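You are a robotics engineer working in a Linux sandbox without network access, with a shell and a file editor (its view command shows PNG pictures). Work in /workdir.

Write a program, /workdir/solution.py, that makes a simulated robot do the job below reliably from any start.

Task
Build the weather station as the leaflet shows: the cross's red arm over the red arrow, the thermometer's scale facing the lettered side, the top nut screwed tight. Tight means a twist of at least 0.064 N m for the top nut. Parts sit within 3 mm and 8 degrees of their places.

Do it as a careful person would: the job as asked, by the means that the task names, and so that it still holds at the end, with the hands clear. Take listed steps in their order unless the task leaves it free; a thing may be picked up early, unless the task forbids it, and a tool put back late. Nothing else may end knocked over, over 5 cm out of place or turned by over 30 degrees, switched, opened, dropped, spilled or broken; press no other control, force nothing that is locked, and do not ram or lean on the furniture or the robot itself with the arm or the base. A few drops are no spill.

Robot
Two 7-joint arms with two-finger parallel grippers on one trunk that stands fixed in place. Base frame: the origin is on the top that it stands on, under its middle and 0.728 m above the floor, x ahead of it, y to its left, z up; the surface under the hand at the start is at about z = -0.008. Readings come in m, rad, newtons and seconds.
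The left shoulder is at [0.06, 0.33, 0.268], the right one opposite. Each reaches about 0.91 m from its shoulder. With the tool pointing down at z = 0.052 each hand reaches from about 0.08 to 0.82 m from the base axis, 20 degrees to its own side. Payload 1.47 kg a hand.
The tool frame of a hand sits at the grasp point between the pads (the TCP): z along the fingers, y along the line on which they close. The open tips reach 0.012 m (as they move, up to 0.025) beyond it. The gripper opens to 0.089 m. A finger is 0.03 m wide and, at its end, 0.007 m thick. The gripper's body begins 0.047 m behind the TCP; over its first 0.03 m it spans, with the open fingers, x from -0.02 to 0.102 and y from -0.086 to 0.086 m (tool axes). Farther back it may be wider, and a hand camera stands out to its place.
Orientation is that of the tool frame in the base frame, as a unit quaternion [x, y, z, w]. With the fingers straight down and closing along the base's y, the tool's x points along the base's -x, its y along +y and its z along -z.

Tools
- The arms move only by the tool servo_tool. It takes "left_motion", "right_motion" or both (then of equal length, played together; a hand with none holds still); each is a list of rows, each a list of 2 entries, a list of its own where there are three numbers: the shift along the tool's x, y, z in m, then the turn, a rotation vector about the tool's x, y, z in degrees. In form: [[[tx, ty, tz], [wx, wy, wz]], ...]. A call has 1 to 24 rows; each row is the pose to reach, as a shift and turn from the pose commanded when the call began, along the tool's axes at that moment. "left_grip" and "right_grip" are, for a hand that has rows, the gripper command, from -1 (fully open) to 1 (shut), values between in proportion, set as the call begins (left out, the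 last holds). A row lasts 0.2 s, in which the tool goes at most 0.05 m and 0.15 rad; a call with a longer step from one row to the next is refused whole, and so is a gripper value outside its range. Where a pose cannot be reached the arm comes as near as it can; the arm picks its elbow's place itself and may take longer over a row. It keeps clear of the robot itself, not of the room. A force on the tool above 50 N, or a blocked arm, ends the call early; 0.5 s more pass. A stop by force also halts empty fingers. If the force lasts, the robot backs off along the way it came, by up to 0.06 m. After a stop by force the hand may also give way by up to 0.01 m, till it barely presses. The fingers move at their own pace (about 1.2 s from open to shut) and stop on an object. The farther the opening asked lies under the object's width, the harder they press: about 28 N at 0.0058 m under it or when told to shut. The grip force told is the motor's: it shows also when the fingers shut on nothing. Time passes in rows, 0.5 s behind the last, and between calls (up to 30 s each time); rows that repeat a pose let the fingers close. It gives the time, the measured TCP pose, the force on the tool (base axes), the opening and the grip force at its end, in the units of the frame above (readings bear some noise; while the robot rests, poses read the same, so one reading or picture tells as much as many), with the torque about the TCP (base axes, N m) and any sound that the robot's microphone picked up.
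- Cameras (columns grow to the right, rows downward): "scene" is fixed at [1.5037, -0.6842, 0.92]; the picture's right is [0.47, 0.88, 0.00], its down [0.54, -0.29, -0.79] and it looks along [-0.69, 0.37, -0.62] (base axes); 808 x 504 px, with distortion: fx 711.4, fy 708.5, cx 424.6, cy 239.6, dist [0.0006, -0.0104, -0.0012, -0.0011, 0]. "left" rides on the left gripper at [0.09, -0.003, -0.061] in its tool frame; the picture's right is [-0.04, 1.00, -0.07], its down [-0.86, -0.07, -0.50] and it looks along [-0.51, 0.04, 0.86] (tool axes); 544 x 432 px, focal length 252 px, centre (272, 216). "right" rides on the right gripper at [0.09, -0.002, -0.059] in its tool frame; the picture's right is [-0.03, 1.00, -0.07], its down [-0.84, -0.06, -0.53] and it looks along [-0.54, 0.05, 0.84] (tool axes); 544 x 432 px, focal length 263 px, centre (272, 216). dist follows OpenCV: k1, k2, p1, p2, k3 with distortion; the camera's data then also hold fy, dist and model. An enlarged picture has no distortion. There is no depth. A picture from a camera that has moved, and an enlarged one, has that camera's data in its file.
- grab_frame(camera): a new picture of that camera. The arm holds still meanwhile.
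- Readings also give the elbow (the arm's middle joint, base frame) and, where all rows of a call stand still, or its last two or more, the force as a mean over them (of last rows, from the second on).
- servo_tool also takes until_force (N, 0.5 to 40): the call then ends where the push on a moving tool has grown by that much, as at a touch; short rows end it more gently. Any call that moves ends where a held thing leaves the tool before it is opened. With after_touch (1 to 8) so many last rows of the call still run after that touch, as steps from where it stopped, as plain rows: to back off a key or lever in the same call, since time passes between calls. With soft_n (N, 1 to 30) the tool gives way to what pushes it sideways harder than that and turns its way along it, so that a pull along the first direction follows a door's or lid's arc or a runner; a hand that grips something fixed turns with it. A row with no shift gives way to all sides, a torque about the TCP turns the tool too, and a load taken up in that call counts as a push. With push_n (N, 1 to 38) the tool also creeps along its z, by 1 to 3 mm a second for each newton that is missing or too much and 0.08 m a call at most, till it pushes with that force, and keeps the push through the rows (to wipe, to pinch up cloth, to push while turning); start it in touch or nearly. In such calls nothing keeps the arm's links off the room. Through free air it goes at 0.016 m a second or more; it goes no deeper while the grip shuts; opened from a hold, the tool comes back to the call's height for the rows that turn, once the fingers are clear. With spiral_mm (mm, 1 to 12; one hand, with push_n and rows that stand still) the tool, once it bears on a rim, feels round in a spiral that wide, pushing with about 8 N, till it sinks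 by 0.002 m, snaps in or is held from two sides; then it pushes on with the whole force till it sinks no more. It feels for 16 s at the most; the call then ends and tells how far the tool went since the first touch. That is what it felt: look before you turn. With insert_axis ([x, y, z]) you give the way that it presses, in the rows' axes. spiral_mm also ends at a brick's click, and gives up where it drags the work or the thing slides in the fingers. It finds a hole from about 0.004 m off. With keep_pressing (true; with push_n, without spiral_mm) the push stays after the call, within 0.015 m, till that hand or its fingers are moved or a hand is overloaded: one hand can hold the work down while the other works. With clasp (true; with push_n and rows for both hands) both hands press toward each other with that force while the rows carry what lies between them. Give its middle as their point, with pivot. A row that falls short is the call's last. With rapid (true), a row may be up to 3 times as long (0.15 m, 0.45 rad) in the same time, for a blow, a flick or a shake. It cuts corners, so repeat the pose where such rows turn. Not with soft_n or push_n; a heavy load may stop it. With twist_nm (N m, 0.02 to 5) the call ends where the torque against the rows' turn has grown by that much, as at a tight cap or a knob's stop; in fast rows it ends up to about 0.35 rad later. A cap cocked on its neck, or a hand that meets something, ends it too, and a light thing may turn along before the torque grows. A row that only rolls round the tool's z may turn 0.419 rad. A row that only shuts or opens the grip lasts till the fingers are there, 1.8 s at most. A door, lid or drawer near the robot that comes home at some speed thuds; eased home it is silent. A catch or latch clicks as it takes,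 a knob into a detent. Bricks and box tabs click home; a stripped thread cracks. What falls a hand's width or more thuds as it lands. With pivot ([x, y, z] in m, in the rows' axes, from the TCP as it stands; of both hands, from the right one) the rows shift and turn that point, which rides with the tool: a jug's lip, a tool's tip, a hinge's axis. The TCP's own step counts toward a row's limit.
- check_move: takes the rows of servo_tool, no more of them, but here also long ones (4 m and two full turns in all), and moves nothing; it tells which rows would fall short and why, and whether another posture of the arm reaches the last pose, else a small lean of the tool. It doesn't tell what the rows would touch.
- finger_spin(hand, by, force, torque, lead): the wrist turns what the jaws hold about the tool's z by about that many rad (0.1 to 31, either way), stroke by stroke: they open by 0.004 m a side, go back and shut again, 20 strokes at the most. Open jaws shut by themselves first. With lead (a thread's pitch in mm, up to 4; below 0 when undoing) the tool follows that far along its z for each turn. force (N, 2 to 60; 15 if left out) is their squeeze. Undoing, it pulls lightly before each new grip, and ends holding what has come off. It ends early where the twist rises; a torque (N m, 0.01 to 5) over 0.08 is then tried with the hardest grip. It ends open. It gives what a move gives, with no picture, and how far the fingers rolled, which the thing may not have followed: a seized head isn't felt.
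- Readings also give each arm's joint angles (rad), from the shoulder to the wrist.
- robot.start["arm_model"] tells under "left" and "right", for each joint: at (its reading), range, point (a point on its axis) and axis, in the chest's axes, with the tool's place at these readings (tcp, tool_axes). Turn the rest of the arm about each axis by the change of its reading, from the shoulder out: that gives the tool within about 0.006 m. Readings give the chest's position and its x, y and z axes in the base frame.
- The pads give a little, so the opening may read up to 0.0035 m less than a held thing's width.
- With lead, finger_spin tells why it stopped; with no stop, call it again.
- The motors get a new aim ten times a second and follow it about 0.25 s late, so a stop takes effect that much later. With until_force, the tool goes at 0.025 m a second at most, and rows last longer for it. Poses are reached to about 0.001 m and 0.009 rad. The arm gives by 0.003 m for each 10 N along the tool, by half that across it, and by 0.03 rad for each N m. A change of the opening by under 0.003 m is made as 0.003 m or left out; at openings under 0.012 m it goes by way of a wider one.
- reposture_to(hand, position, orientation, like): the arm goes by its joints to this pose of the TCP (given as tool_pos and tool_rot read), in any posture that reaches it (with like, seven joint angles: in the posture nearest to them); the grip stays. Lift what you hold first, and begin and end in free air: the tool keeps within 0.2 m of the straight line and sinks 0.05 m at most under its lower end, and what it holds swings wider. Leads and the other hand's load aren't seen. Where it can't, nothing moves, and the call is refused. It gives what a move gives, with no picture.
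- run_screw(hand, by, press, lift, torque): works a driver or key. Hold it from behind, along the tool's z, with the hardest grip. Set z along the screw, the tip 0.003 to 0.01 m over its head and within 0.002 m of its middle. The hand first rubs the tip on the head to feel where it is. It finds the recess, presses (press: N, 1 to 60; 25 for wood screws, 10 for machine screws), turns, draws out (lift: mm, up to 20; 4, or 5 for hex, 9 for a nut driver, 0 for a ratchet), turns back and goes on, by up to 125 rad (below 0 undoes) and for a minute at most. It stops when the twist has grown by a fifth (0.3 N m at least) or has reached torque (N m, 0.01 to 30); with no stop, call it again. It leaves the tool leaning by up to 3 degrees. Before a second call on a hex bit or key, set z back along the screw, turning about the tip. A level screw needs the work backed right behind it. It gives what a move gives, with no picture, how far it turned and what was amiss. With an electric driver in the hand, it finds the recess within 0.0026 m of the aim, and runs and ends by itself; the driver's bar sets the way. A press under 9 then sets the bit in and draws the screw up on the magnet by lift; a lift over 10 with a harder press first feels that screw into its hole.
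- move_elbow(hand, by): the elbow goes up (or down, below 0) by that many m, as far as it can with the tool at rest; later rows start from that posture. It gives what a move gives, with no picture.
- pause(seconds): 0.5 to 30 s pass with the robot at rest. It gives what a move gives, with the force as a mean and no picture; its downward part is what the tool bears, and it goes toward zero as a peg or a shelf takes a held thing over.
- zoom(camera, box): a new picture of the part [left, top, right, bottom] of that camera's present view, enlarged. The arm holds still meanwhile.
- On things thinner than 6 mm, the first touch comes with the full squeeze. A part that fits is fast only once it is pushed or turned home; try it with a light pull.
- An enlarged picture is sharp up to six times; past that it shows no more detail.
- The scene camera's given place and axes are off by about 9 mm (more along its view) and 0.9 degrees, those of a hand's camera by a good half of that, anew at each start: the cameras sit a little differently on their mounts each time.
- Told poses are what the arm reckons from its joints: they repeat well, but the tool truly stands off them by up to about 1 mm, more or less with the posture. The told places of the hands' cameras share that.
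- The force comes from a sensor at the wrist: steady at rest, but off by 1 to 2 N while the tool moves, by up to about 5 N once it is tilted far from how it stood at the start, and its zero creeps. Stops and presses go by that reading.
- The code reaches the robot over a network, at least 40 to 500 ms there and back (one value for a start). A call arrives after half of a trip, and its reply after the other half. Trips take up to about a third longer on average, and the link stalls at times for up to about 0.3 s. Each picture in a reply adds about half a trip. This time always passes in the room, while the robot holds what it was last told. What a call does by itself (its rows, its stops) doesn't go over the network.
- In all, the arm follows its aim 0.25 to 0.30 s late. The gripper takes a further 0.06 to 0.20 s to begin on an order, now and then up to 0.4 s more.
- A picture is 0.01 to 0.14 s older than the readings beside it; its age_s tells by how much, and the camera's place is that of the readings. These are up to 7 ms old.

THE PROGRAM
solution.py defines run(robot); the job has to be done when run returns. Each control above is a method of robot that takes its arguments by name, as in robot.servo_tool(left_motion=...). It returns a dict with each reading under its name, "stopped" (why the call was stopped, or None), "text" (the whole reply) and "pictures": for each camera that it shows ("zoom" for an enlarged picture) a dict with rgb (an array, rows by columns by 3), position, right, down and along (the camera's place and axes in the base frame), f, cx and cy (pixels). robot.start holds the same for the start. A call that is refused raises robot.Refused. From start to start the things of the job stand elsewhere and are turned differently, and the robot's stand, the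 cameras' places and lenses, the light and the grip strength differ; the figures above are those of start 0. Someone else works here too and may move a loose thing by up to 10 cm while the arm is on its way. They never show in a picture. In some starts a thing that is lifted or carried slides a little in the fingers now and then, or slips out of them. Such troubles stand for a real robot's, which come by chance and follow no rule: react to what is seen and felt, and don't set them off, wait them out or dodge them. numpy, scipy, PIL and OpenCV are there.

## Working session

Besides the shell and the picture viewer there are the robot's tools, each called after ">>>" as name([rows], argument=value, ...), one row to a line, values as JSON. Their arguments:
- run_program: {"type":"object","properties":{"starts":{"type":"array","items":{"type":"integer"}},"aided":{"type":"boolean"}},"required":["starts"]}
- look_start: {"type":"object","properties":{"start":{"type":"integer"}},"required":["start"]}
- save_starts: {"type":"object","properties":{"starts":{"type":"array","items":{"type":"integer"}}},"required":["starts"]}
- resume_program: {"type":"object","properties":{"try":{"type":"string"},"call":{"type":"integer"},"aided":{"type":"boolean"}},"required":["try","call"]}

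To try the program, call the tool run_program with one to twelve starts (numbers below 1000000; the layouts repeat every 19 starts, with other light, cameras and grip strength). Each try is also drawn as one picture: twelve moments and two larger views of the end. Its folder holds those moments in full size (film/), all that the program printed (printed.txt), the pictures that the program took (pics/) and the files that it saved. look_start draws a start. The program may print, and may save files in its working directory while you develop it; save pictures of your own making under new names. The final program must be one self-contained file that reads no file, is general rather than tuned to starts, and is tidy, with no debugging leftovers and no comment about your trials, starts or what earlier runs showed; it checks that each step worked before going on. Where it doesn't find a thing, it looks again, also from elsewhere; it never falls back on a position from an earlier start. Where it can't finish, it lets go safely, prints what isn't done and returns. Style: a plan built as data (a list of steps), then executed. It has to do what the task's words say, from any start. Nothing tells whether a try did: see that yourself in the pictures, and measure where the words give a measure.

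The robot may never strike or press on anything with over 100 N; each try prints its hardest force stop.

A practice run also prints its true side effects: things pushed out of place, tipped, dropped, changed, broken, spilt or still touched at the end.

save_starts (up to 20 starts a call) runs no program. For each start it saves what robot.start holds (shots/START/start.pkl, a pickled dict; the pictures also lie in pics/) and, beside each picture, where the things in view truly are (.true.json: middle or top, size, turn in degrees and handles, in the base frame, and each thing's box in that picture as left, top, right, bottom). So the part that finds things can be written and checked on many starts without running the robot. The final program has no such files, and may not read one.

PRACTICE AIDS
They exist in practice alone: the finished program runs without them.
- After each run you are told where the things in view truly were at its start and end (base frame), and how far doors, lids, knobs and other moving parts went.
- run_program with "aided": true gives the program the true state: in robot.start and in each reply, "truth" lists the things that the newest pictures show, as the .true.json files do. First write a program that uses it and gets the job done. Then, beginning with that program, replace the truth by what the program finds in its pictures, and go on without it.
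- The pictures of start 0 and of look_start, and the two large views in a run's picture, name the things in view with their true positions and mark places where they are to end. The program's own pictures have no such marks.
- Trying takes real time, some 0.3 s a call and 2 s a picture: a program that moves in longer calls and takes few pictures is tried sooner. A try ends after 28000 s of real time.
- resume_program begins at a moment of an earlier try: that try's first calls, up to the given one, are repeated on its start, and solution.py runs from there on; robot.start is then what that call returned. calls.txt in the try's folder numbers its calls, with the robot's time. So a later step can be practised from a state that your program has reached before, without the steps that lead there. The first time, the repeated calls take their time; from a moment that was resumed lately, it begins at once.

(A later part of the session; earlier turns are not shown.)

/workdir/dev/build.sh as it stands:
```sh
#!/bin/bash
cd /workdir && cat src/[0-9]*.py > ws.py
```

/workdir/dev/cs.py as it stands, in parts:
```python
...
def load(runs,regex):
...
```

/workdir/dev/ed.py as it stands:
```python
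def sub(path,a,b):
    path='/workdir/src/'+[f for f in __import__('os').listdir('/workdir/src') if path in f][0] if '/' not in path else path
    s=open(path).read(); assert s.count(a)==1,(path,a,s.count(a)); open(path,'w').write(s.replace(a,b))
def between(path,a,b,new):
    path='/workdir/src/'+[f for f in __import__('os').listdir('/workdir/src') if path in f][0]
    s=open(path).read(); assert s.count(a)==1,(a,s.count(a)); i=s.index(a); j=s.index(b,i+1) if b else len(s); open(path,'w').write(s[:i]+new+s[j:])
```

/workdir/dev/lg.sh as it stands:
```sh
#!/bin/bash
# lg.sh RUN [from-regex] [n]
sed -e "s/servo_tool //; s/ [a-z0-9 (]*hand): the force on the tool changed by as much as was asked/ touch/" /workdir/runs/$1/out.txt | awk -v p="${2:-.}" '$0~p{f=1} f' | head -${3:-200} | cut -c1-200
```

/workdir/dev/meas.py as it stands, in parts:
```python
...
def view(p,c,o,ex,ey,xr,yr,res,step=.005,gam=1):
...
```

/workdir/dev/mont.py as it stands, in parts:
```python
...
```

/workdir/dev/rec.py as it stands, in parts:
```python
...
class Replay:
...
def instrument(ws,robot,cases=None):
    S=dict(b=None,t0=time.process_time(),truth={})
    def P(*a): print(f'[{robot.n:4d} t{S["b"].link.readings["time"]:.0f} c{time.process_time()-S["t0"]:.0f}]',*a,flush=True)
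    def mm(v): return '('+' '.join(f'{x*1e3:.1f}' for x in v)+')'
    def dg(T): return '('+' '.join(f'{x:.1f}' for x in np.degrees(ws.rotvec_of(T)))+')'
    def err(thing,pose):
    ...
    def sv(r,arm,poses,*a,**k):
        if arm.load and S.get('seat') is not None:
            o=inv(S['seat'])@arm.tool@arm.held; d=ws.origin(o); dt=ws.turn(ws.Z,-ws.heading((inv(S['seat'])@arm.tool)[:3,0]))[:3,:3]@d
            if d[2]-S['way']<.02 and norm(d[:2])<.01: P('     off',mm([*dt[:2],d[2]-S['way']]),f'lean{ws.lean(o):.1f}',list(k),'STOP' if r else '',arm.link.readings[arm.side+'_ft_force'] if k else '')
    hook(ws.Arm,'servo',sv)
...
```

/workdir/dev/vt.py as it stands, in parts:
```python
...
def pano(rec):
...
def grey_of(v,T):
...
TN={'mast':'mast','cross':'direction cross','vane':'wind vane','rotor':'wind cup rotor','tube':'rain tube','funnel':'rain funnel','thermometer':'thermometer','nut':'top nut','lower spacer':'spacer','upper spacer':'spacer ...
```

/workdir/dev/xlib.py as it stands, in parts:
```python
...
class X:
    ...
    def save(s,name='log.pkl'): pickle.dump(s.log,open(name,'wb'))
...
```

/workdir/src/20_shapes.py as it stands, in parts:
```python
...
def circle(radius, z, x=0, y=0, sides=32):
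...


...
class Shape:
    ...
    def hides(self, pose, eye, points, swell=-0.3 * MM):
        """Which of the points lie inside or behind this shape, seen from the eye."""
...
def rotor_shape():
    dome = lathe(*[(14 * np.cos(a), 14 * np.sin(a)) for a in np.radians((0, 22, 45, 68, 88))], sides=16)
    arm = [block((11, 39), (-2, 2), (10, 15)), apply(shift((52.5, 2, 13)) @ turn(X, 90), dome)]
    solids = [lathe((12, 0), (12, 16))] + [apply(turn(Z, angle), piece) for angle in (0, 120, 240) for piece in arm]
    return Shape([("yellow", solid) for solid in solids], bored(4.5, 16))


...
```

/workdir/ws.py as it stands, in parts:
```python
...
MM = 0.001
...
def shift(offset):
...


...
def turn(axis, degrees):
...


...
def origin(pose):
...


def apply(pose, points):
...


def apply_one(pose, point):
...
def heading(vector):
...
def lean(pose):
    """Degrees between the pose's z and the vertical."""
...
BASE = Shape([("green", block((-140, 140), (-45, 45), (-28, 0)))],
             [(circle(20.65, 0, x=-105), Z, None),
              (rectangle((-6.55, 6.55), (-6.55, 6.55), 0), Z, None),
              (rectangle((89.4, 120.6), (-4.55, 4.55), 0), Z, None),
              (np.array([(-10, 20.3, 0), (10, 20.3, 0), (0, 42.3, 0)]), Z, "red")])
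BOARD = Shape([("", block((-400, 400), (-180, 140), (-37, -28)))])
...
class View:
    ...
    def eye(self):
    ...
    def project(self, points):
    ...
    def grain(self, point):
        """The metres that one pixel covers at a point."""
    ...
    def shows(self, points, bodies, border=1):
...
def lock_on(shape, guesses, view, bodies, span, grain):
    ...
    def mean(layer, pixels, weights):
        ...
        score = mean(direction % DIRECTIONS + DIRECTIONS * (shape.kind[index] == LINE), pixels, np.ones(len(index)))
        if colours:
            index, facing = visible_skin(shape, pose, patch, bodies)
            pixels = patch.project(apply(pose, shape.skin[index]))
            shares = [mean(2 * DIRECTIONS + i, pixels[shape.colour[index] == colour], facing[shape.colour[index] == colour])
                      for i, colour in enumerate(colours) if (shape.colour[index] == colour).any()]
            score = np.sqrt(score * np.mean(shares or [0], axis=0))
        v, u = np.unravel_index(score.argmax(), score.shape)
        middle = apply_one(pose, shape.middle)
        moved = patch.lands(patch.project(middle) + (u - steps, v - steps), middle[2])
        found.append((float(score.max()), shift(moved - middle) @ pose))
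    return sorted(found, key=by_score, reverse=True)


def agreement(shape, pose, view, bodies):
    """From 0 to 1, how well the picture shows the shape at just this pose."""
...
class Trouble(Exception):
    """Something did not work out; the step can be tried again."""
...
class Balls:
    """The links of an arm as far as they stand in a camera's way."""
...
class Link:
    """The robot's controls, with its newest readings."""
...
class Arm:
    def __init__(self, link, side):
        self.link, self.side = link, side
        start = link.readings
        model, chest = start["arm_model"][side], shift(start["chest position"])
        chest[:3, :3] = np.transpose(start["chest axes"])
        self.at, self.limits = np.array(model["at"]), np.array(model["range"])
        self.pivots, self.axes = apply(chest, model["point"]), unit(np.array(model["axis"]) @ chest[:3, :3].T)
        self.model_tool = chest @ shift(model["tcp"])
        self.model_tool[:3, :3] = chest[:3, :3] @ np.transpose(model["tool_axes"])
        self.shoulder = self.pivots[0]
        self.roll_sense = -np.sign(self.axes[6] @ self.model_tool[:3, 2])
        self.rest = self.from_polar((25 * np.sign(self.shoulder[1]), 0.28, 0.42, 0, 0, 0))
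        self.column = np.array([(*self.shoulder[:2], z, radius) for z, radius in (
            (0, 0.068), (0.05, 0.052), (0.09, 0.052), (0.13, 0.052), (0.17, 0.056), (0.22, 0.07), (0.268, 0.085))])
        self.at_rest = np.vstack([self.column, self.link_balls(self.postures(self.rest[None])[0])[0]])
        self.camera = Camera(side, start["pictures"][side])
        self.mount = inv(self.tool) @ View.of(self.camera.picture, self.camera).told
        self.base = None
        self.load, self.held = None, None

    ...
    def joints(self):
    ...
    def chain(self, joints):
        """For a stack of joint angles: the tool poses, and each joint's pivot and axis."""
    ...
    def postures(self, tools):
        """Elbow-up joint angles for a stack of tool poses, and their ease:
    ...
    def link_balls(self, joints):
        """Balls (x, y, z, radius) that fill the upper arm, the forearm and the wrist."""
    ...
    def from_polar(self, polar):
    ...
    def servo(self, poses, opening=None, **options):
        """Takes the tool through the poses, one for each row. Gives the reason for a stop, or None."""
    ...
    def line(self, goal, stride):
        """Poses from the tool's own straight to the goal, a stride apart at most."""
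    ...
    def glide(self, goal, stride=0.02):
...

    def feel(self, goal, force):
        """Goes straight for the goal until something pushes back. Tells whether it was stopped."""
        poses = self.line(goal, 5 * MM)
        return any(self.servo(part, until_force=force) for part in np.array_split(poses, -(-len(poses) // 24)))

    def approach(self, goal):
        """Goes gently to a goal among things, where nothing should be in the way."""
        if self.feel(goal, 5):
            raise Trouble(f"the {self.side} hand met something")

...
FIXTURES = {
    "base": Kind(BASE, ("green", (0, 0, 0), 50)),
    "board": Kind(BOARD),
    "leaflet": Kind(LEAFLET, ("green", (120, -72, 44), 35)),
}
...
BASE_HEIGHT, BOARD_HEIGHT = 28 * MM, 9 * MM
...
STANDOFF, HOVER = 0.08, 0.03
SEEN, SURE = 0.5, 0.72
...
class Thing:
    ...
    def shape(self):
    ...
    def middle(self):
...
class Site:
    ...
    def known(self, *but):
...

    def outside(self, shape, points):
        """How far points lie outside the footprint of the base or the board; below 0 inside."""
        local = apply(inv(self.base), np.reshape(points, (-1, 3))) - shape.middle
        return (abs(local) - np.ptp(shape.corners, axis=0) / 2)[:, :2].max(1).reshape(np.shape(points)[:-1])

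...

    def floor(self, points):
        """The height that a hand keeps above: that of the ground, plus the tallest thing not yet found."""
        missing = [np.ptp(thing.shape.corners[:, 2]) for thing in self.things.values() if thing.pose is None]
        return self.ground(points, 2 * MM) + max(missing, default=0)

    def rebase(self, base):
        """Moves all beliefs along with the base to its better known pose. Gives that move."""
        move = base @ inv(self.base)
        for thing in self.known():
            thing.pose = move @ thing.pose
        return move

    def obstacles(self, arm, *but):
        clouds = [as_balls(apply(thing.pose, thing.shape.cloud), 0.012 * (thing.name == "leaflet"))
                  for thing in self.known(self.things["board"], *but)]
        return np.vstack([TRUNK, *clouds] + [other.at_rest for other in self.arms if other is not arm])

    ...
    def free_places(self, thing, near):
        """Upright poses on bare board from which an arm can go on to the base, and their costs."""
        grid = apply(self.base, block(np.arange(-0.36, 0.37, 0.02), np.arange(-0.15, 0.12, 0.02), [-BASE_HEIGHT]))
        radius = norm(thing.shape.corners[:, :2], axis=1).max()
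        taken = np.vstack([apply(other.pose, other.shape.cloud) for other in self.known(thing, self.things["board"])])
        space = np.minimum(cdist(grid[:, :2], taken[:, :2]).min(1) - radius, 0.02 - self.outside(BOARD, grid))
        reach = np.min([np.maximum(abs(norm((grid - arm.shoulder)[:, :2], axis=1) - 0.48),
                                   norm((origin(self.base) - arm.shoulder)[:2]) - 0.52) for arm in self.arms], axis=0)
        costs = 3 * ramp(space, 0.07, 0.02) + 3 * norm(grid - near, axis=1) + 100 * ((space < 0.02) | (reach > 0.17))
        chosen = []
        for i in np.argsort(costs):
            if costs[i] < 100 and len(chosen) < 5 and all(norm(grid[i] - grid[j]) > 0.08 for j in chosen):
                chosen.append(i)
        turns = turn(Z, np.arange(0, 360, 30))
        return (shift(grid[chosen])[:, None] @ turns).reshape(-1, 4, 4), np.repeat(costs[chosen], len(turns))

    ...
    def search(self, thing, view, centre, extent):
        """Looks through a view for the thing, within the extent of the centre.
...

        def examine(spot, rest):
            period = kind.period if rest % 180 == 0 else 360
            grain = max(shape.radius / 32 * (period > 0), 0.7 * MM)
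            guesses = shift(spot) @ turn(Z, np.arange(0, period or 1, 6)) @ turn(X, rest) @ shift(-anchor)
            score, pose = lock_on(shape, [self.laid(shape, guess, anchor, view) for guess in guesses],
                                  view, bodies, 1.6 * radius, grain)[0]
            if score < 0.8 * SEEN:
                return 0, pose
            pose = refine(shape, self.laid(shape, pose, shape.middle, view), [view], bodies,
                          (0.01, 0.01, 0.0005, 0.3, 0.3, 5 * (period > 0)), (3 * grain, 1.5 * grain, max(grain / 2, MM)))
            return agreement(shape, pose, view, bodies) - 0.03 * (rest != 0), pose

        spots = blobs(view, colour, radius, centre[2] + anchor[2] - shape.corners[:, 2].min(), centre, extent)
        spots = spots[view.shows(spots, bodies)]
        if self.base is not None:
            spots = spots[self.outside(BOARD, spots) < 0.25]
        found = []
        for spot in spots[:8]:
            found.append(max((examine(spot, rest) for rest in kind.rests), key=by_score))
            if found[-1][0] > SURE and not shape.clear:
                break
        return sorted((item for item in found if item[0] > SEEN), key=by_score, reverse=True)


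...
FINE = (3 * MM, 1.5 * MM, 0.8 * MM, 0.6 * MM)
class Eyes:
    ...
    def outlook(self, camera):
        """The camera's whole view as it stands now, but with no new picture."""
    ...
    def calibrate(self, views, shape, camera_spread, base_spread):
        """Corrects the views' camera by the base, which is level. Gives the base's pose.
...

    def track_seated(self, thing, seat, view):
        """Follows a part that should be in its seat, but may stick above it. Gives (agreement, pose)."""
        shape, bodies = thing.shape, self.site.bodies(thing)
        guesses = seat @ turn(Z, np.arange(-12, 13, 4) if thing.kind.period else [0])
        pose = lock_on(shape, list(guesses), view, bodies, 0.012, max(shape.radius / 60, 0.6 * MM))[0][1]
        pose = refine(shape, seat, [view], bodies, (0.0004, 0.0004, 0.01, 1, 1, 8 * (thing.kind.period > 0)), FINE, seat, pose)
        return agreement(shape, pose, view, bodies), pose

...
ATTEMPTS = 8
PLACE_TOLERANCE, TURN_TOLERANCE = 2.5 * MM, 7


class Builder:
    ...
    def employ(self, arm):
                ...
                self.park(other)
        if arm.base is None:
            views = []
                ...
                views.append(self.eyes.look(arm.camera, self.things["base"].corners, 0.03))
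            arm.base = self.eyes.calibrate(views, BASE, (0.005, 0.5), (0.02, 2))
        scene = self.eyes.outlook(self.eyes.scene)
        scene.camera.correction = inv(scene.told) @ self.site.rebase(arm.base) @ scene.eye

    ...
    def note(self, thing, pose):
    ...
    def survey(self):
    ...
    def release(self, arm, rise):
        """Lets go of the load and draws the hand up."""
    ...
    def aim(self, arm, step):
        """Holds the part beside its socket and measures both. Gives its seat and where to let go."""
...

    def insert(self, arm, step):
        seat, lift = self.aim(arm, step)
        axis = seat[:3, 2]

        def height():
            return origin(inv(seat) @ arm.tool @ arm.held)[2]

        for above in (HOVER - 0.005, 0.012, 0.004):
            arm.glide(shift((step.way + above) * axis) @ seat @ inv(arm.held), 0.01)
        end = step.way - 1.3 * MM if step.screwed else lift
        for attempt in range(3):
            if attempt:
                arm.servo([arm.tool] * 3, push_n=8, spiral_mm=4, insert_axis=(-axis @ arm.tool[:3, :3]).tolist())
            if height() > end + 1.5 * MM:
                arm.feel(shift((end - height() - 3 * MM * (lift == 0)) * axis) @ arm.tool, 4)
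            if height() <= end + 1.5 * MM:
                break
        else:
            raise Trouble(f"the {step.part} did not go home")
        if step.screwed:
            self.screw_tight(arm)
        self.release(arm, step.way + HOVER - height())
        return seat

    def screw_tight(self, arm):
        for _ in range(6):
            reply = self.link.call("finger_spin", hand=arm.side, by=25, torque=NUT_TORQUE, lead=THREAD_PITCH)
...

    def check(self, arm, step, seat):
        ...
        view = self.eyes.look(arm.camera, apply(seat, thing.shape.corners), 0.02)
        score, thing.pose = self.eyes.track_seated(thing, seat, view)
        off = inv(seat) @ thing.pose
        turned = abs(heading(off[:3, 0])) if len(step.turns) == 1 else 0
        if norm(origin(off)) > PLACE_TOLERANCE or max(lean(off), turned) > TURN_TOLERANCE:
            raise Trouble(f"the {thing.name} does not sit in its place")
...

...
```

View /workdir/dev/v.png

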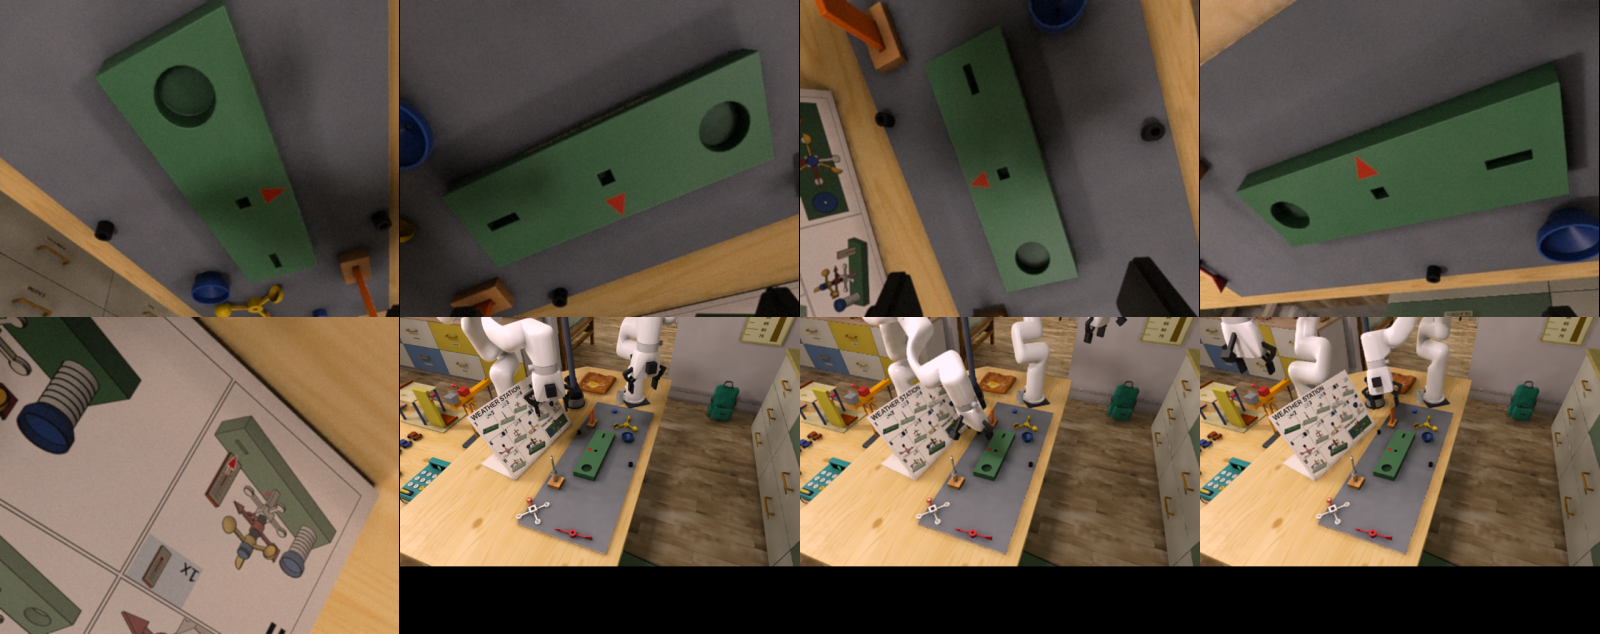

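```bash
cd /workdir && sed -i 's/block((11, 39), (-2, 2), (10, 15)), apply(shift((52.5, 2, 13))/block((11, 40), (-2, 2), (9.7, 14.8)), apply(shift((53, 2, 13.8))/' src/20_shapes.py && bash dev/build.sh && cd dev && python3 - <<'E'
from vt import *
C=pickle.load(open('/workdir/dev/scenecorr.pkl','rb')); ims=[]
class R: pass
for s in (4,7,5):
    rec=pickle.load(open(f'/workdir/runs/010_start{s}/survey.pkl','rb')); v=pano(rec); v.camera.correction=C[s]
    r=R(); r.start=rec['start']; link=Link(r); arms=[Arm(link,h) for h in('left','right')]
    link.readings.update(rec['scene']); im=v.rgb.copy()
    for a in arms:
        T,pv,ax=a.chain(a.joints[None]); print(a.side,ax[0,1].round(2),ax[0,3].round(2))
        for b in a.link_balls(a.joints[None])[0]: cv2.circle(im,tuple(v.project(b[:3]).astype(int)),int(b[3]/v.grain(b[:3])),(255,0,255),1)
        for b in ([*(pv[0,1]+.06*ax[0,1]),.06],[*(pv[0,1]+.06*ax[0,1]+.3*(pv[0,2]-pv[0,1])),.055]): cv2.circle(im,tuple(v.project(np.array(b[:3])).astype(int)),int(b[3]/v.grain(np.array(b[:3]))),(0,255,0),2)
    u=v.project(np.array([0.06,0,.25])).astype(int); x0=max(0,u[0]-650); ims.append(cv2.resize(im[:560,x0:x0+1300],None,fx=.5,fy=.5,interpolation=cv2.INTER_AREA))
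Image.fromarray(np.hstack(ims)).save('/workdir/dev/v.png')
E
```

```text
left [ 0.84  0.54 -0.  ] [ 0.48  0.87 -0.15]
right [-0.92  0.4   0.  ] [-0.49  0.85  0.21]
left [ 1.   -0.08  0.  ] [ 0.47  0.57 -0.67]
right [-0.46  0.89  0.  ] [-0.51  0.86 -0.  ]
left [ 1.    0.05 -0.  ] [ 0.41  0.68 -0.61]
right [-0.84  0.54 -0.  ] [-0.62  0.77  0.13]
```

View /workdir/dev/v.png

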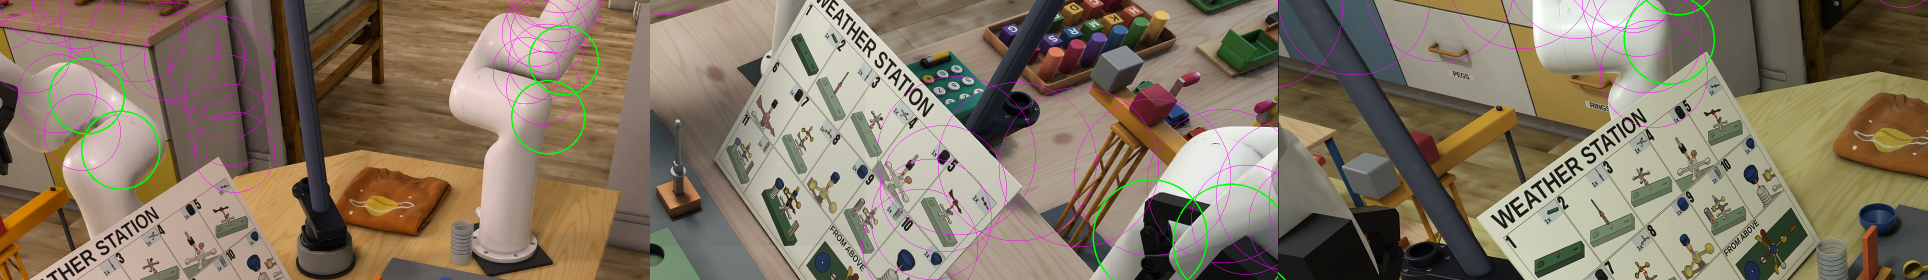

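```bash
cd /workdir/dev && cat > lay.py <<'E'
"""true layouts 0..18 as Sites (offline planning tests)"""
import re,ast
from vt import *
class R: pass
def layouts():
    out=[];
    for l in open('/workdir/dev/all.txt'):
        if l[0]!=' ': out.append([]); continue
        m=re.match(r'\s+(.*?) (\[.*?\]) (\[.*?\]) (\S+) (\S+)',l)
        if m and 'shirt' not in l: out[-1].append((m[1],np.array(eval(m[2])),np.array(eval(m[3])),float(m[4]),float(m[5])))
    return out[:19]
LAY=layouts()
def site_for(s):
    r=R(); r.start=pickle.load(open(f'/workdir/shots/{s}/start.pkl','rb')); b=Builder(r); T=b.things
    for n,c,size,yaw,tilt in LAY[s]:
        k=next((k for k,v in TN.items() if v==n and T[k].pose is None),None)
        if not k: continue
        P=shift(c)@turn(Z,yaw)@turn(X,tilt if tilt>30 else 0)@shift(-np.array([.013,0,.014]) if k=='rotor' else -T[k].shape.middle*(0,0,1))
        b.note(T[k],P)
    T['board'].pose=T['base'].pose
    for k in('mast holder','thermometer holder'): T[k].pose=shift(origin(T[k].pose)-origin(T['base'].pose))@T['base'].pose
    return b
E
python3 - <<'E'
from lay import *
cands=[(b,d,z) for b in(-10,0,10,25) for d in(.22,.28,.36) for z in(.42,.55)]; occ={c:[] for c in cands}
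for s in range(19):
    b=site_for(s); L=b.things['leaflet']; cl=apply(L.pose,L.shape.cloud); eye=np.array(b.eyes.scene.picture['position']); out=[]
    for a in b.arms:
        sg=np.sign(a.shoulder[1]); bs=np.arange(-90,91,10)
        c=a.shoulder+turn(Z,sg*(bs-90))[:,:3,0]*.07; g=cdist(c,cl).min(1)-.06
        out.append((a.side,bs[g<0].tolist(),g.min().round(3)))
    for c in cands:
        B=Balls(np.vstack([np.vstack([a.link_balls(a.postures((P:=a.from_polar((c[0]*np.sign(a.shoulder[1]),c[1],c[2],0,0,0)))[None])[0])[0],[[*apply_one(P,(0,0,-.06)),.09]]]) for a in b.arms]))
        occ[c]+=[f'{s}{n[:3]}' for n,t in b.things.items() if t.kind.spot and B.hides(np.eye(4),eye,apply_one(t.pose,np.array(t.kind.spot[1])*MM)[None],.01)[0]]
    print(s,eye.round(2),[o for o in out if o[2]<.01])
for c in cands: print(c,a.postures(a.from_polar((0,c[1],c[2],0,0,0))[None])[1].round(1),occ[c])
E
```

```text
0 [ 1.5  -0.68  0.92] []
1 [ 0.95 -0.84  0.98] [('right', [50, 60, 70, 80, 90], np.float64(-0.022))]
2 [ 0.65 -0.84  0.85] [('right', [], np.float64(0.004))]
3 [1.02 0.62 0.71] [('right', [30, 40, 50], np.float64(-0.005))]
4 [ 1.19 -0.26  0.79] [('right', [10, 20, 30, 40, 50, 60, 70, 80], np.float64(-0.019))]
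5 [ 0.74 -0.72  0.78] [('left', [40, 50, 60, 70, 80, 90], np.float64(-0.021))]
6 [ 0.93 -0.74  0.76] []
7 [0.82 0.54 0.9 ] []
8 [1.01 0.63 0.84] []
9 [ 1.03 -0.96  1.21] [('right', [], np.float64(0.004))]Traceback (most recent call last):
  File "<stdin>", line 4, in <module>
  File "/workdir/dev/lay.py", line 21, in site_for
    for k in('mast holder','thermometer holder'): T[k].pose=shift(origin(T[k].pose)-origin(T['base'].pose))@T['base'].pose
                                                                                    ~~~~~~^^^^^^^^^^^^^^^^
  File "/workdir/ws.py", line 48, in origin
    return pose[..., :3, 3]
           ~~~~^^^^^^^^^^^^
TypeError: 'NoneType' object is not subscriptable
```

```bash
cd /workdir/dev && python3 - <<'E'
from lay import *
import json,glob
for s in range(19):
    names=[l[0] for l in LAY[s]]
    miss=[v for v in set(TN.values()) if v not in names]+['spacer']*(names.count('spacer')==1)
    if miss:
        print(s,miss)
        for f in glob.glob(f'/workdir/shots/{s}/pics/*.true.json'):
            T=json.load(open(f)); T=T if isinstance(T,list) else T['things']
            print('  ',[(t['name'],t['centre'],t['size'],t['yaw']) for t in T if t['name'] in miss or 'board' in t['name']])
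E
```

```text
10 ['weather station base']
   []
   []
   []
```

View /workdir/shots/10/pics/000_scene.png

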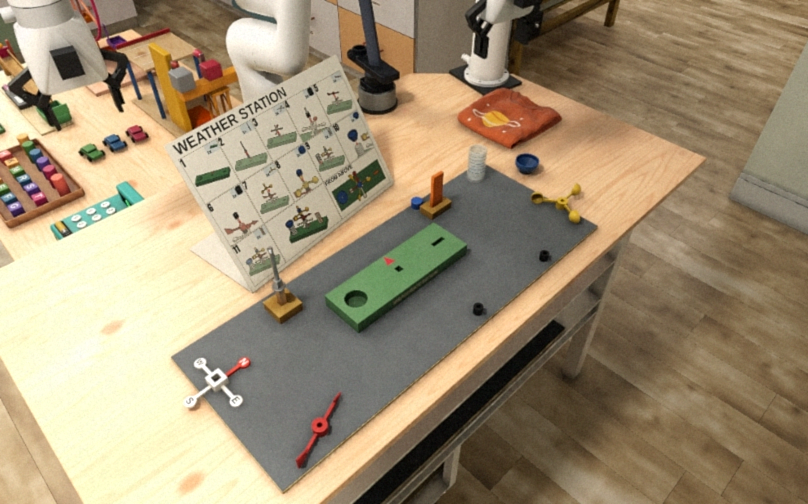

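```bash
cd /workdir/dev && python3 - <<'E'
from lay import *
r=R(); r.start=pickle.load(open('/workdir/shots/10/start.pkl','rb')); b=Builder(r); v=b.eyes.outlook(b.eyes.scene)
P=b.site.search(b.things['base'],v,np.array([.45,0,0]),.7)[0][1]
sp=[l for l in LAY[10] if l[0]=='spacer']; ma=[l for l in LAY[10] if l[0]=='mast'][0]
b.things['base'].pose=b.things['board'].pose=P; v.camera.grey=grey_of(v,P); M=b.site.search(b.things['mast'],v,origin(P)-.028*Z,.6)[0][1]
c=origin(P)+ma[1]-apply_one(M,(0,0,.075))-.014*Z
s=open('all.txt').read(); i=s.index('\n11 [')
open('all.txt','w').write(s[:i]+f"\n    weather station base {c.round(3).tolist()} [0.28, 0.09, 0.028] {heading(P[:3,0]):.0f} 0 "+s[i:]); print(c)
E
python3 - <<'E'
from lay import *
cands=[(b,d,z) for b in(-10,0,25) for d in(.22,.28,.36) for z in(.42,.55)]; occ={c:[] for c in cands}
for s in range(19):
    b=site_for(s); L=b.things['leaflet']; cl=apply(L.pose,L.shape.cloud); eye=np.array(b.eyes.scene.picture['position']); out=[]
    for a in b.arms:
        sg=np.sign(a.shoulder[1]); bs=np.arange(-90,91,10)
        c=a.shoulder+turn(Z,sg*(bs-90))[:,:3,0]*.07; g=cdist(c,cl).min(1)-.06
        out.append((a.side,bs[g<0].tolist(),float(g.min().round(3)),round(max(sg*heading(t.middle-a.shoulder) for n,t in b.things.items() if n in PARTS))))
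    for c in cands:
        B=Balls(np.vstack([np.vstack([a.link_balls(a.postures((P:=a.from_polar((c[0]*np.sign(a.shoulder[1]),c[1],c[2],0,0,0)))[None])[0])[0],[[*apply_one(P,(0,0,-.06)),.09]]]) for a in b.arms]))
        occ[c]+=[f'{s}{n[:3]}' for n,t in b.things.items() if t.kind.spot and B.hides(np.eye(4),eye,apply_one(t.pose,np.array(t.kind.spot[1])*MM)[None],.01)[0]]
    if [o for o in out if o[2]<.01]: print(s,eye.round(2),[o for o in out if o[2]<.01])
for c in cands: print(c,a.postures(a.from_polar((0,c[1],c[2],0,0,0))[None])[1].round(1),occ[c])
E
```

```text
[ 0.57436415 -0.31623512  0.01401249]
1 [ 0.95 -0.84  0.98] [('right', [50, 60, 70, 80, 90], -0.022, 50)]
2 [ 0.65 -0.84  0.85] [('right', [], 0.004, 25)]
3 [1.02 0.62 0.71] [('right', [30, 40, 50], -0.005, 11)]
4 [ 1.19 -0.26  0.79] [('right', [10, 20, 30, 40, 50, 60, 70, 80], -0.019, -1)]
5 [ 0.74 -0.72  0.78] [('left', [40, 50, 60, 70, 80, 90], -0.021, 3)]
9 [ 1.03 -0.96  1.21] [('right', [], 0.004, 42)]
12 [0.91 0.16 0.91] [('right', [70, 80, 90], -0.007, 46)]
16 [ 0.86 -0.69  0.7 ] [('right', [50, 60, 70, 80, 90], -0.014, 3)]
17 [ 1.12 -0.88  0.74] [('right', [40, 50, 60, 70, 80, 90], -0.023, 42)]
18 [1.07 0.57 0.83] [('left', [], 0.004, 13)]
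(-10, 0.22, 0.42) [4.1] []
(-10, 0.22, 0.55) [3.9] []
(-10, 0.28, 0.42) [4.5] []
(-10, 0.28, 0.55) [4.1] []
(-10, 0.36, 0.42) [5.3] []
(-10, 0.36, 0.55) [3.7] []
(0, 0.22, 0.42) [4.1] []
(0, 0.22, 0.55) [3.9] []
(0, 0.28, 0.42) [4.5] []
(0, 0.28, 0.55) [4.1] []
(0, 0.36, 0.42) [5.3] ['2lea']
(0, 0.36, 0.55) [3.7] []
(25, 0.22, 0.42) [4.1] []
(25, 0.22, 0.55) [3.9] []
(25, 0.28, 0.42) [4.5] []
(25, 0.28, 0.55) [4.1] []
(25, 0.36, 0.42) [5.3] []
(25, 0.36, 0.55) [3.7] []
```

```bash
cd /workdir
python3 - <<'E'
import sys; sys.path.insert(0,'dev')
from ed import *
sub('arm','self.from_polar((25 * np.sign(self.shoulder[1]), 0.28','self.from_polar((0, 0.28')
sub('arm','''    def feel(self, goal, force):
        """Goes straight for the goal until something pushes back. Tells whether it was stopped."""
        poses = self.line(goal, 5 * MM)
''','''    def trim(self, position):
        """Works the tool to a position close by, through the stickiness of the joints."""
        for _ in range(3):
            if norm(position - origin(self.tool)) > 0.35 * MM:
                self.servo([shift(position - origin(self.tool)) @ self.tool] * 2)

    def feel(self, goal, force, stride=1.5 * MM):
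        """Goes straight for the goal until something pushes back. Tells whether it was stopped."""
        poses = self.line(goal, stride)
''')
sub('arm','self.feel(goal, 5)','self.feel(goal, 5, 4 * MM)')
sub('arm','self.base = None','self.board = None')
between('site','    def outside(','    def floor(','''    def outside(self, name, points):
        """How far points lie outside the footprint of the base or the board; below 0 inside."""
        shape, pose = self.things[name].shape, self.things[name].pose
        local = apply(inv(pose), np.reshape(points, (-1, 3))) - shape.middle
        return (abs(local) - np.ptp(shape.corners, axis=0) / 2)[:, :2].max(1).reshape(np.shape(points)[:-1])

    def ground(self, points, margin=0.0):
        """The height of the base, the board or the table under each point."""
        return (origin(self.base)[2] - BASE_HEIGHT * (self.outside("base", points) > margin)
                - BOARD_HEIGHT * (self.outside("board", points) > margin))

''')
between('site','    def rebase(','    def obstacles(','''    def rebase(self, board):
        """Moves all beliefs along with the board to its better known pose. Gives that move."""
        move = board @ inv(self.things["board"].pose)
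        for thing in self.known():
            thing.pose = move @ thing.pose
        return move

''')
sub('site','self.outside(BOARD, grid)','self.outside("board", grid)')
sub('site','''            return agreement(shape, pose, view, bodies) - 0.03 * (rest != 0), pose
''','''            middle = apply_one(pose, shape.middle)
            if not view.shows(middle[None], bodies)[0] or view.shows(apply(pose, shape.skin), bodies).mean() < 0.5:
                return 0, pose
            return agreement(shape, pose, view, bodies) - 0.03 * (rest != 0) - 0.5 * astray(middle), pose
''')
sub('site','''        spots = spots[view.shows(spots, bodies)]
        if self.base is not None:
            spots = spots[self.outside(BOARD, spots) < 0.25]
''','''        spots = spots[view.shows(spots, bodies) & (astray(spots) < 0.17)]
''')
sub('site','''        def examine(spot, rest):''','''        def astray(points):
            if thing.name in FIXTURES:
                return 0
            return np.maximum(self.outside("board", points) - 0.08, 0)

        def examine(spot, rest):''')
sub('builder','if arm.base is None:','if arm.board is None:')
sub('builder','arm.base = self.eyes.calibrate(views, BASE, (0.005, 0.5), (0.02, 2))','''base = self.eyes.calibrate(views, BASE, (0.005, 0.5), (0.02, 2))
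            arm.board = base @ inv(self.site.base) @ self.things["board"].pose''')
sub('builder','rebase(arm.base)','rebase(arm.board)')
between('builder','    def insert(','    def screw_tight(','''    def insert(self, arm, step):
        """Lowers the part to its seat. Where it catches, it is lifted a little and tried close by."""
        seat, lift = self.aim(arm, step)
        axis, end = seat[:3, 2], step.way if step.screwed else lift

        def height():
            return origin(inv(seat) @ arm.tool @ arm.held)[2]

        for above in (HOVER - 0.005, 0.01):
            arm.glide(shift((step.way + above) * axis) @ seat @ inv(arm.held), 0.01)
        ledge = step.way
        for aside in PECKS:
            arm.trim(apply_one(seat, (*aside, ledge + 2.5 * MM)) - origin(arm.tool @ arm.held) + origin(arm.tool))
            arm.feel(shift((end - height() - 4 * MM * (lift == 0)) * axis) @ arm.tool, 3.5)
            ledge = height()
            if ledge < end + 3 * MM:
                break
            arm.servo([shift(2.5 * MM * axis) @ arm.tool])
        else:
            raise Trouble(f"the {step.part} did not go home")
        if step.screwed:
            self.screw_tight(arm)
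        self.release(arm, step.way + HOVER - height())
        return seat

''')
sub('builder','''PLACE_TOLERANCE, TURN_TOLERANCE = 2.5 * MM, 7
''','''PLACE_TOLERANCE, TURN_TOLERANCE = 3 * MM, 7
PECKS = [0.42 * MM * np.sqrt(i) * np.array([np.cos(2.4 * i), np.sin(2.4 * i)]) for i in range(20)]
''')
sub('builder','''self.eyes.track_seated(thing, seat, view)''','''self.eyes.track_seated(thing, seat, view, self.things[step.onto].pose if step.onto != "base" else seat)''')
sub('builder','if norm(origin(off)) > PLACE_TOLERANCE or','if score < SEEN or abs(origin(off)[2]) > PLACE_TOLERANCE or')
sub('eyes','def track_seated(self, thing, seat, view):','def track_seated(self, thing, seat, view, pivot):')
sub('eyes','(0.0004, 0.0004, 0.01, 1, 1, 8 * (thing.kind.period > 0)), FINE, seat, pose)','(0.0005, 0.0005, 0.005, 1, 1, 8 * (thing.kind.period > 0)), FINE, pivot, pose)')
sub('dev/rec.py',"if d[2]-S['way']<.02 and norm(d[:2])<.01: P('     off',mm([*dt[:2],d[2]-S['way']]),f'lean{ws.lean(o):.1f}',list(k),'STOP' if r else '',arm.link.readings[arm.side+'_ft_force'] if k else '')",
 "if d[2]-S['way']<.02 and norm(d[:2])<.01 and (r or S.get('all')): S.setdefault('offs',[]).append(mm([*dt[:2],d[2]-S['way']])+('' if r else 'f' if k else 't'))")
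sub('dev/rec.py',"""    def P(*a): print(""","""    def P(*a):
        if S.get('offs'): print('      touches',*S.pop('offs'))
        print(""")
E
bash dev/build.sh && python3 -c "import ws"; sed -i 's/cut -c1-200/cut -c1-330/' dev/lg.sh
```

```text
(no output)
```

>>> run_program(starts=[16,3,4,0], aided=true)

```text
start 16: the program ran to its end; ended at 58 s after 26 calls; force stops 0; side effects: none; picture: runs/013_start16/film.png
truly, at the start (base frame, m): mast middle [0.422, -0.208, 0.079], turned -89.0 degrees; direction cross middle [0.449, -0.351, 0.008], turned 47.0 degrees; spacer middle [0.507, -0.192, 0.008], turned -74.0 degrees; wind vane middle [0.662, -0.316, 0.013], turned 71.0 degrees; spacer middle [0.46, 0.221, 0.008], turned 68.0 degrees; wind cup rotor middle [0.609, 0.334, 0.013], turned 109.0 degrees; rain tube middle [0.365, 0.353, 0.037], turned -106.0 degrees; rain funnel middle [0.289, 0.248, 0.006], turned -102.0 degrees; thermometer middle [0.415, 0.187, 0.049], turned -89.0 degrees; top nut middle [0.601, 0.137, 0.008], turned -31.0 degrees; leaflet middle [0.211, -0.072, 0.123], turned 93.0 degrees; weather station base middle [0.508, -0.006, 0.014], turned 91.0 degrees; grey work board middle [0.528, -0.006, 0.005], turned 91.0 degrees; orange t-shirt middle [0.286, 0.582, 0.001], its own corners (two of the hem, then the upper outer ends) [[0.256, 0.691, 0.004], [0.332, 0.691, -0.002], [0.352, 0.613, 0.0], [0.222, 0.61, 0.001]], the middle of its top edge [0.279, 0.693, 0.0], 28% lying open
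truly, at the end (base frame, m): mast middle [0.422, -0.208, 0.079], turned -89.0 degrees; direction cross middle [0.449, -0.351, 0.008], turned 47.0 degrees; spacer middle [0.507, -0.192, 0.008], turned -74.0 degrees; wind vane middle [0.662, -0.316, 0.013], turned 71.0 degrees; spacer middle [0.46, 0.221, 0.008], turned 68.0 degrees; wind cup rotor middle [0.609, 0.334, 0.013], turned 109.0 degrees; rain tube middle [0.365, 0.353, 0.037], turned -106.0 degrees; rain funnel middle [0.289, 0.248, 0.006], turned -102.0 degrees; thermometer middle [0.415, 0.187, 0.049], turned -89.0 degrees; top nut middle [0.601, 0.137, 0.008], turned -31.0 degrees; orange t-shirt middle [0.286, 0.582, 0.001], its own corners (two of the hem, then the upper outer ends) [[0.256, 0.691, 0.004], [0.332, 0.691, -0.002], [0.352, 0.613, 0.0], [0.222, 0.61, 0.001]], the middle of its top edge [0.279, 0.693, 0.0], 28% lying open; weather station base middle [0.508, -0.006, 0.014], turned 91.0 degrees; grey work board middle [0.528, -0.006, 0.005], turned 91.0 degrees; leaflet middle [0.211, -0.072, 0.123], turned 93.0 degrees
0 placed; 0 troubles; AttributeError: 'Arm' object has no attribute 'base'

start 3: the program ran to its end; ended at 99 s after 38 calls; force stops 0; side effects: none; picture: runs/013_start3/film.png
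truly, at the start (base frame, m): mast middle [0.371, -0.204, 0.086], turned 178.0 degrees; direction cross middle [0.312, -0.372, 0.015], turned -133.0 degrees; spacer middle [0.402, -0.161, 0.015], turned 122.0 degrees; wind vane middle [0.549, -0.426, 0.02], turned -34.0 degrees; spacer middle [0.338, 0.25, 0.006], turned 129.0 degrees; wind cup rotor middle [0.685, 0.348, 0.02], turned -18.0 degrees; rain tube middle [0.438, 0.121, 0.044], turned -79.0 degrees; rain funnel middle [0.618, 0.182, 0.022], turned -42.0 degrees; thermometer middle [0.438, 0.185, 0.056], turned -100.0 degrees; top nut middle [0.571, 0.414, 0.006], turned -115.0 degrees; leaflet middle [0.197, -0.021, 0.13], turned 88.0 degrees; weather station base middle [0.494, -0.022, 0.021], turned 80.0 degrees; grey work board middle [0.513, -0.025, 0.012], turned 80.0 degrees
truly, at the end (base frame, m): mast middle [0.371, -0.204, 0.086], turned 178.0 degrees; direction cross middle [0.312, -0.372, 0.015], turned -133.0 degrees; spacer middle [0.402, -0.161, 0.015], turned 122.0 degrees; wind vane middle [0.549, -0.426, 0.02], turned -34.0 degrees; spacer middle [0.338, 0.25, 0.006], turned 129.0 degrees; wind cup rotor middle [0.685, 0.348, 0.02], turned -18.0 degrees; rain tube middle [0.438, 0.121, 0.044], turned -79.0 degrees; rain funnel middle [0.618, 0.182, 0.022], turned -42.0 degrees; thermometer middle [0.438, 0.185, 0.056], turned -100.0 degrees; top nut middle [0.571, 0.414, 0.006], turned -115.0 degrees; weather station base middle [0.494, -0.022, 0.021], turned 80.0 degrees; grey work board middle [0.513, -0.025, 0.012], turned 80.0 degrees; leaflet middle [0.208, -0.024, 0.13], turned 91.0 degrees
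0 placed; 0 troubles; AttributeError: 'Arm' object has no attribute 'base'

start 4: the program ran to its end; ended at 53 s after 26 calls; force stops 0; side effects: none; picture: runs/013_start4/film.png
truly, at the start (base frame, m): mast middle [0.536, -0.214, 0.082], turned -38.0 degrees; direction cross middle [0.631, -0.317, 0.011], turned 100.0 degrees; spacer middle [0.541, 0.098, 0.011], turned 59.0 degrees; wind vane middle [0.765, -0.207, 0.016], turned -125.0 degrees; spacer middle [0.267, -0.05, 0.011], turned 165.0 degrees; wind cup rotor middle [0.281, 0.193, 0.017], turned 147.0 degrees; rain tube middle [0.074, 0.238, 0.032], turned -46.0 degrees; rain funnel middle [0.391, 0.147, 0.019], turned -80.0 degrees; thermometer middle [0.226, 0.03, 0.052], turned -38.0 degrees; top nut middle [0.16, 0.174, 0.011], turned 106.0 degrees; leaflet middle [0.246, -0.281, 0.127], turned 134.0 degrees; weather station base middle [0.435, -0.02, 0.017], turned 142.0 degrees; grey work board middle [0.447, -0.004, 0.009], turned 142.0 degrees
truly, at the end (base frame, m): mast middle [0.536, -0.214, 0.082], turned -38.0 degrees; direction cross middle [0.631, -0.317, 0.011], turned 100.0 degrees; spacer middle [0.541, 0.098, 0.011], turned 59.0 degrees; wind vane middle [0.765, -0.207, 0.016], turned -125.0 degrees; spacer middle [0.267, -0.05, 0.011], turned 165.0 degrees; wind cup rotor middle [0.281, 0.193, 0.017], turned 147.0 degrees; rain tube middle [0.074, 0.238, 0.032], turned -46.0 degrees; rain funnel middle [0.391, 0.147, 0.019], turned -80.0 degrees; thermometer middle [0.226, 0.03, 0.052], turned -38.0 degrees; top nut middle [0.16, 0.174, 0.011], turned 106.0 degrees; orange t-shirt middle [-0.162, 0.179, 0.005], its own corners (two of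 the hem, then the upper outer ends) [[-0.265, 0.225, 0.008], [-0.217, 0.283, 0.002], [-0.144, 0.249, 0.004], [-0.224, 0.147, 0.005]], the middle of its top edge [-0.252, 0.244, 0.003], 28% lying open; leaflet middle [0.246, -0.281, 0.127], turned 134.0 degrees
0 placed; 0 troubles; AttributeError: 'Arm' object has no attribute 'base'

start 0: the program ran to its end; ended at 50 s after 26 calls; force stops 0; side effects: none; picture: runs/013_start0/film.png
truly, at the start (base frame, m): mast middle [0.3, -0.055, 0.08], turned -178.0 degrees; direction cross middle [0.16, -0.079, 0.009], turned -135.0 degrees; spacer middle [0.447, -0.205, 0.009], turned 130.0 degrees; wind vane middle [0.27, -0.307, 0.014], turned 173.0 degrees; spacer middle [0.697, -0.17, 0.009], turned -159.0 degrees; wind cup rotor middle [0.897, -0.17, 0.015], turned -44.0 degrees; rain tube middle [0.599, 0.026, 0.038], turned 50.0 degrees; rain funnel middle [0.769, -0.042, 0.016], turned 95.0 degrees; thermometer middle [0.689, 0.009, 0.05], turned -169.0 degrees; top nut middle [0.751, 0.063, 0.009], turned -95.0 degrees; leaflet middle [0.48, 0.171, 0.125], turned 9.0 degrees; weather station base middle [0.512, -0.111, 0.015], turned 9.0 degrees; grey work board middle [0.515, -0.131, 0.006], turned 9.0 degrees
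truly, at the end (base frame, m): mast middle [0.3, -0.055, 0.08], turned -178.0 degrees; direction cross middle [0.16, -0.079, 0.009], turned -135.0 degrees; spacer middle [0.447, -0.205, 0.009], turned 130.0 degrees; wind vane middle [0.27, -0.307, 0.014], turned 173.0 degrees; spacer middle [0.697, -0.17, 0.009], turned -159.0 degrees; wind cup rotor middle [0.897, -0.17, 0.015], turned -44.0 degrees; rain tube middle [0.599, 0.026, 0.038], turned 50.0 degrees; rain funnel middle [0.769, -0.042, 0.016], turned 95.0 degrees; thermometer middle [0.689, 0.009, 0.05], turned -169.0 degrees; top nut middle [0.751, 0.063, 0.009], turned -95.0 degrees; leaflet middle [0.48, 0.171, 0.125], turned 9.0 degrees; weather station base middle [0.512, -0.111, 0.015], turned 9.0 degrees; grey work board middle [0.515, -0.131, 0.006], turned 9.0 degrees
truly, parts that move: toy crane jib turns from 0 (shut) to 90 (open) degrees: 0 at the start, 0 to 0 on the way, 0 at the end; toy crane crank turns from 0 (shut) to 720 (open) degrees: -0 at the start, -0 to -0 on the way, -0 at the end
0 placed; 0 troubles; AttributeError: 'Arm' object has no attribute 'base'
```

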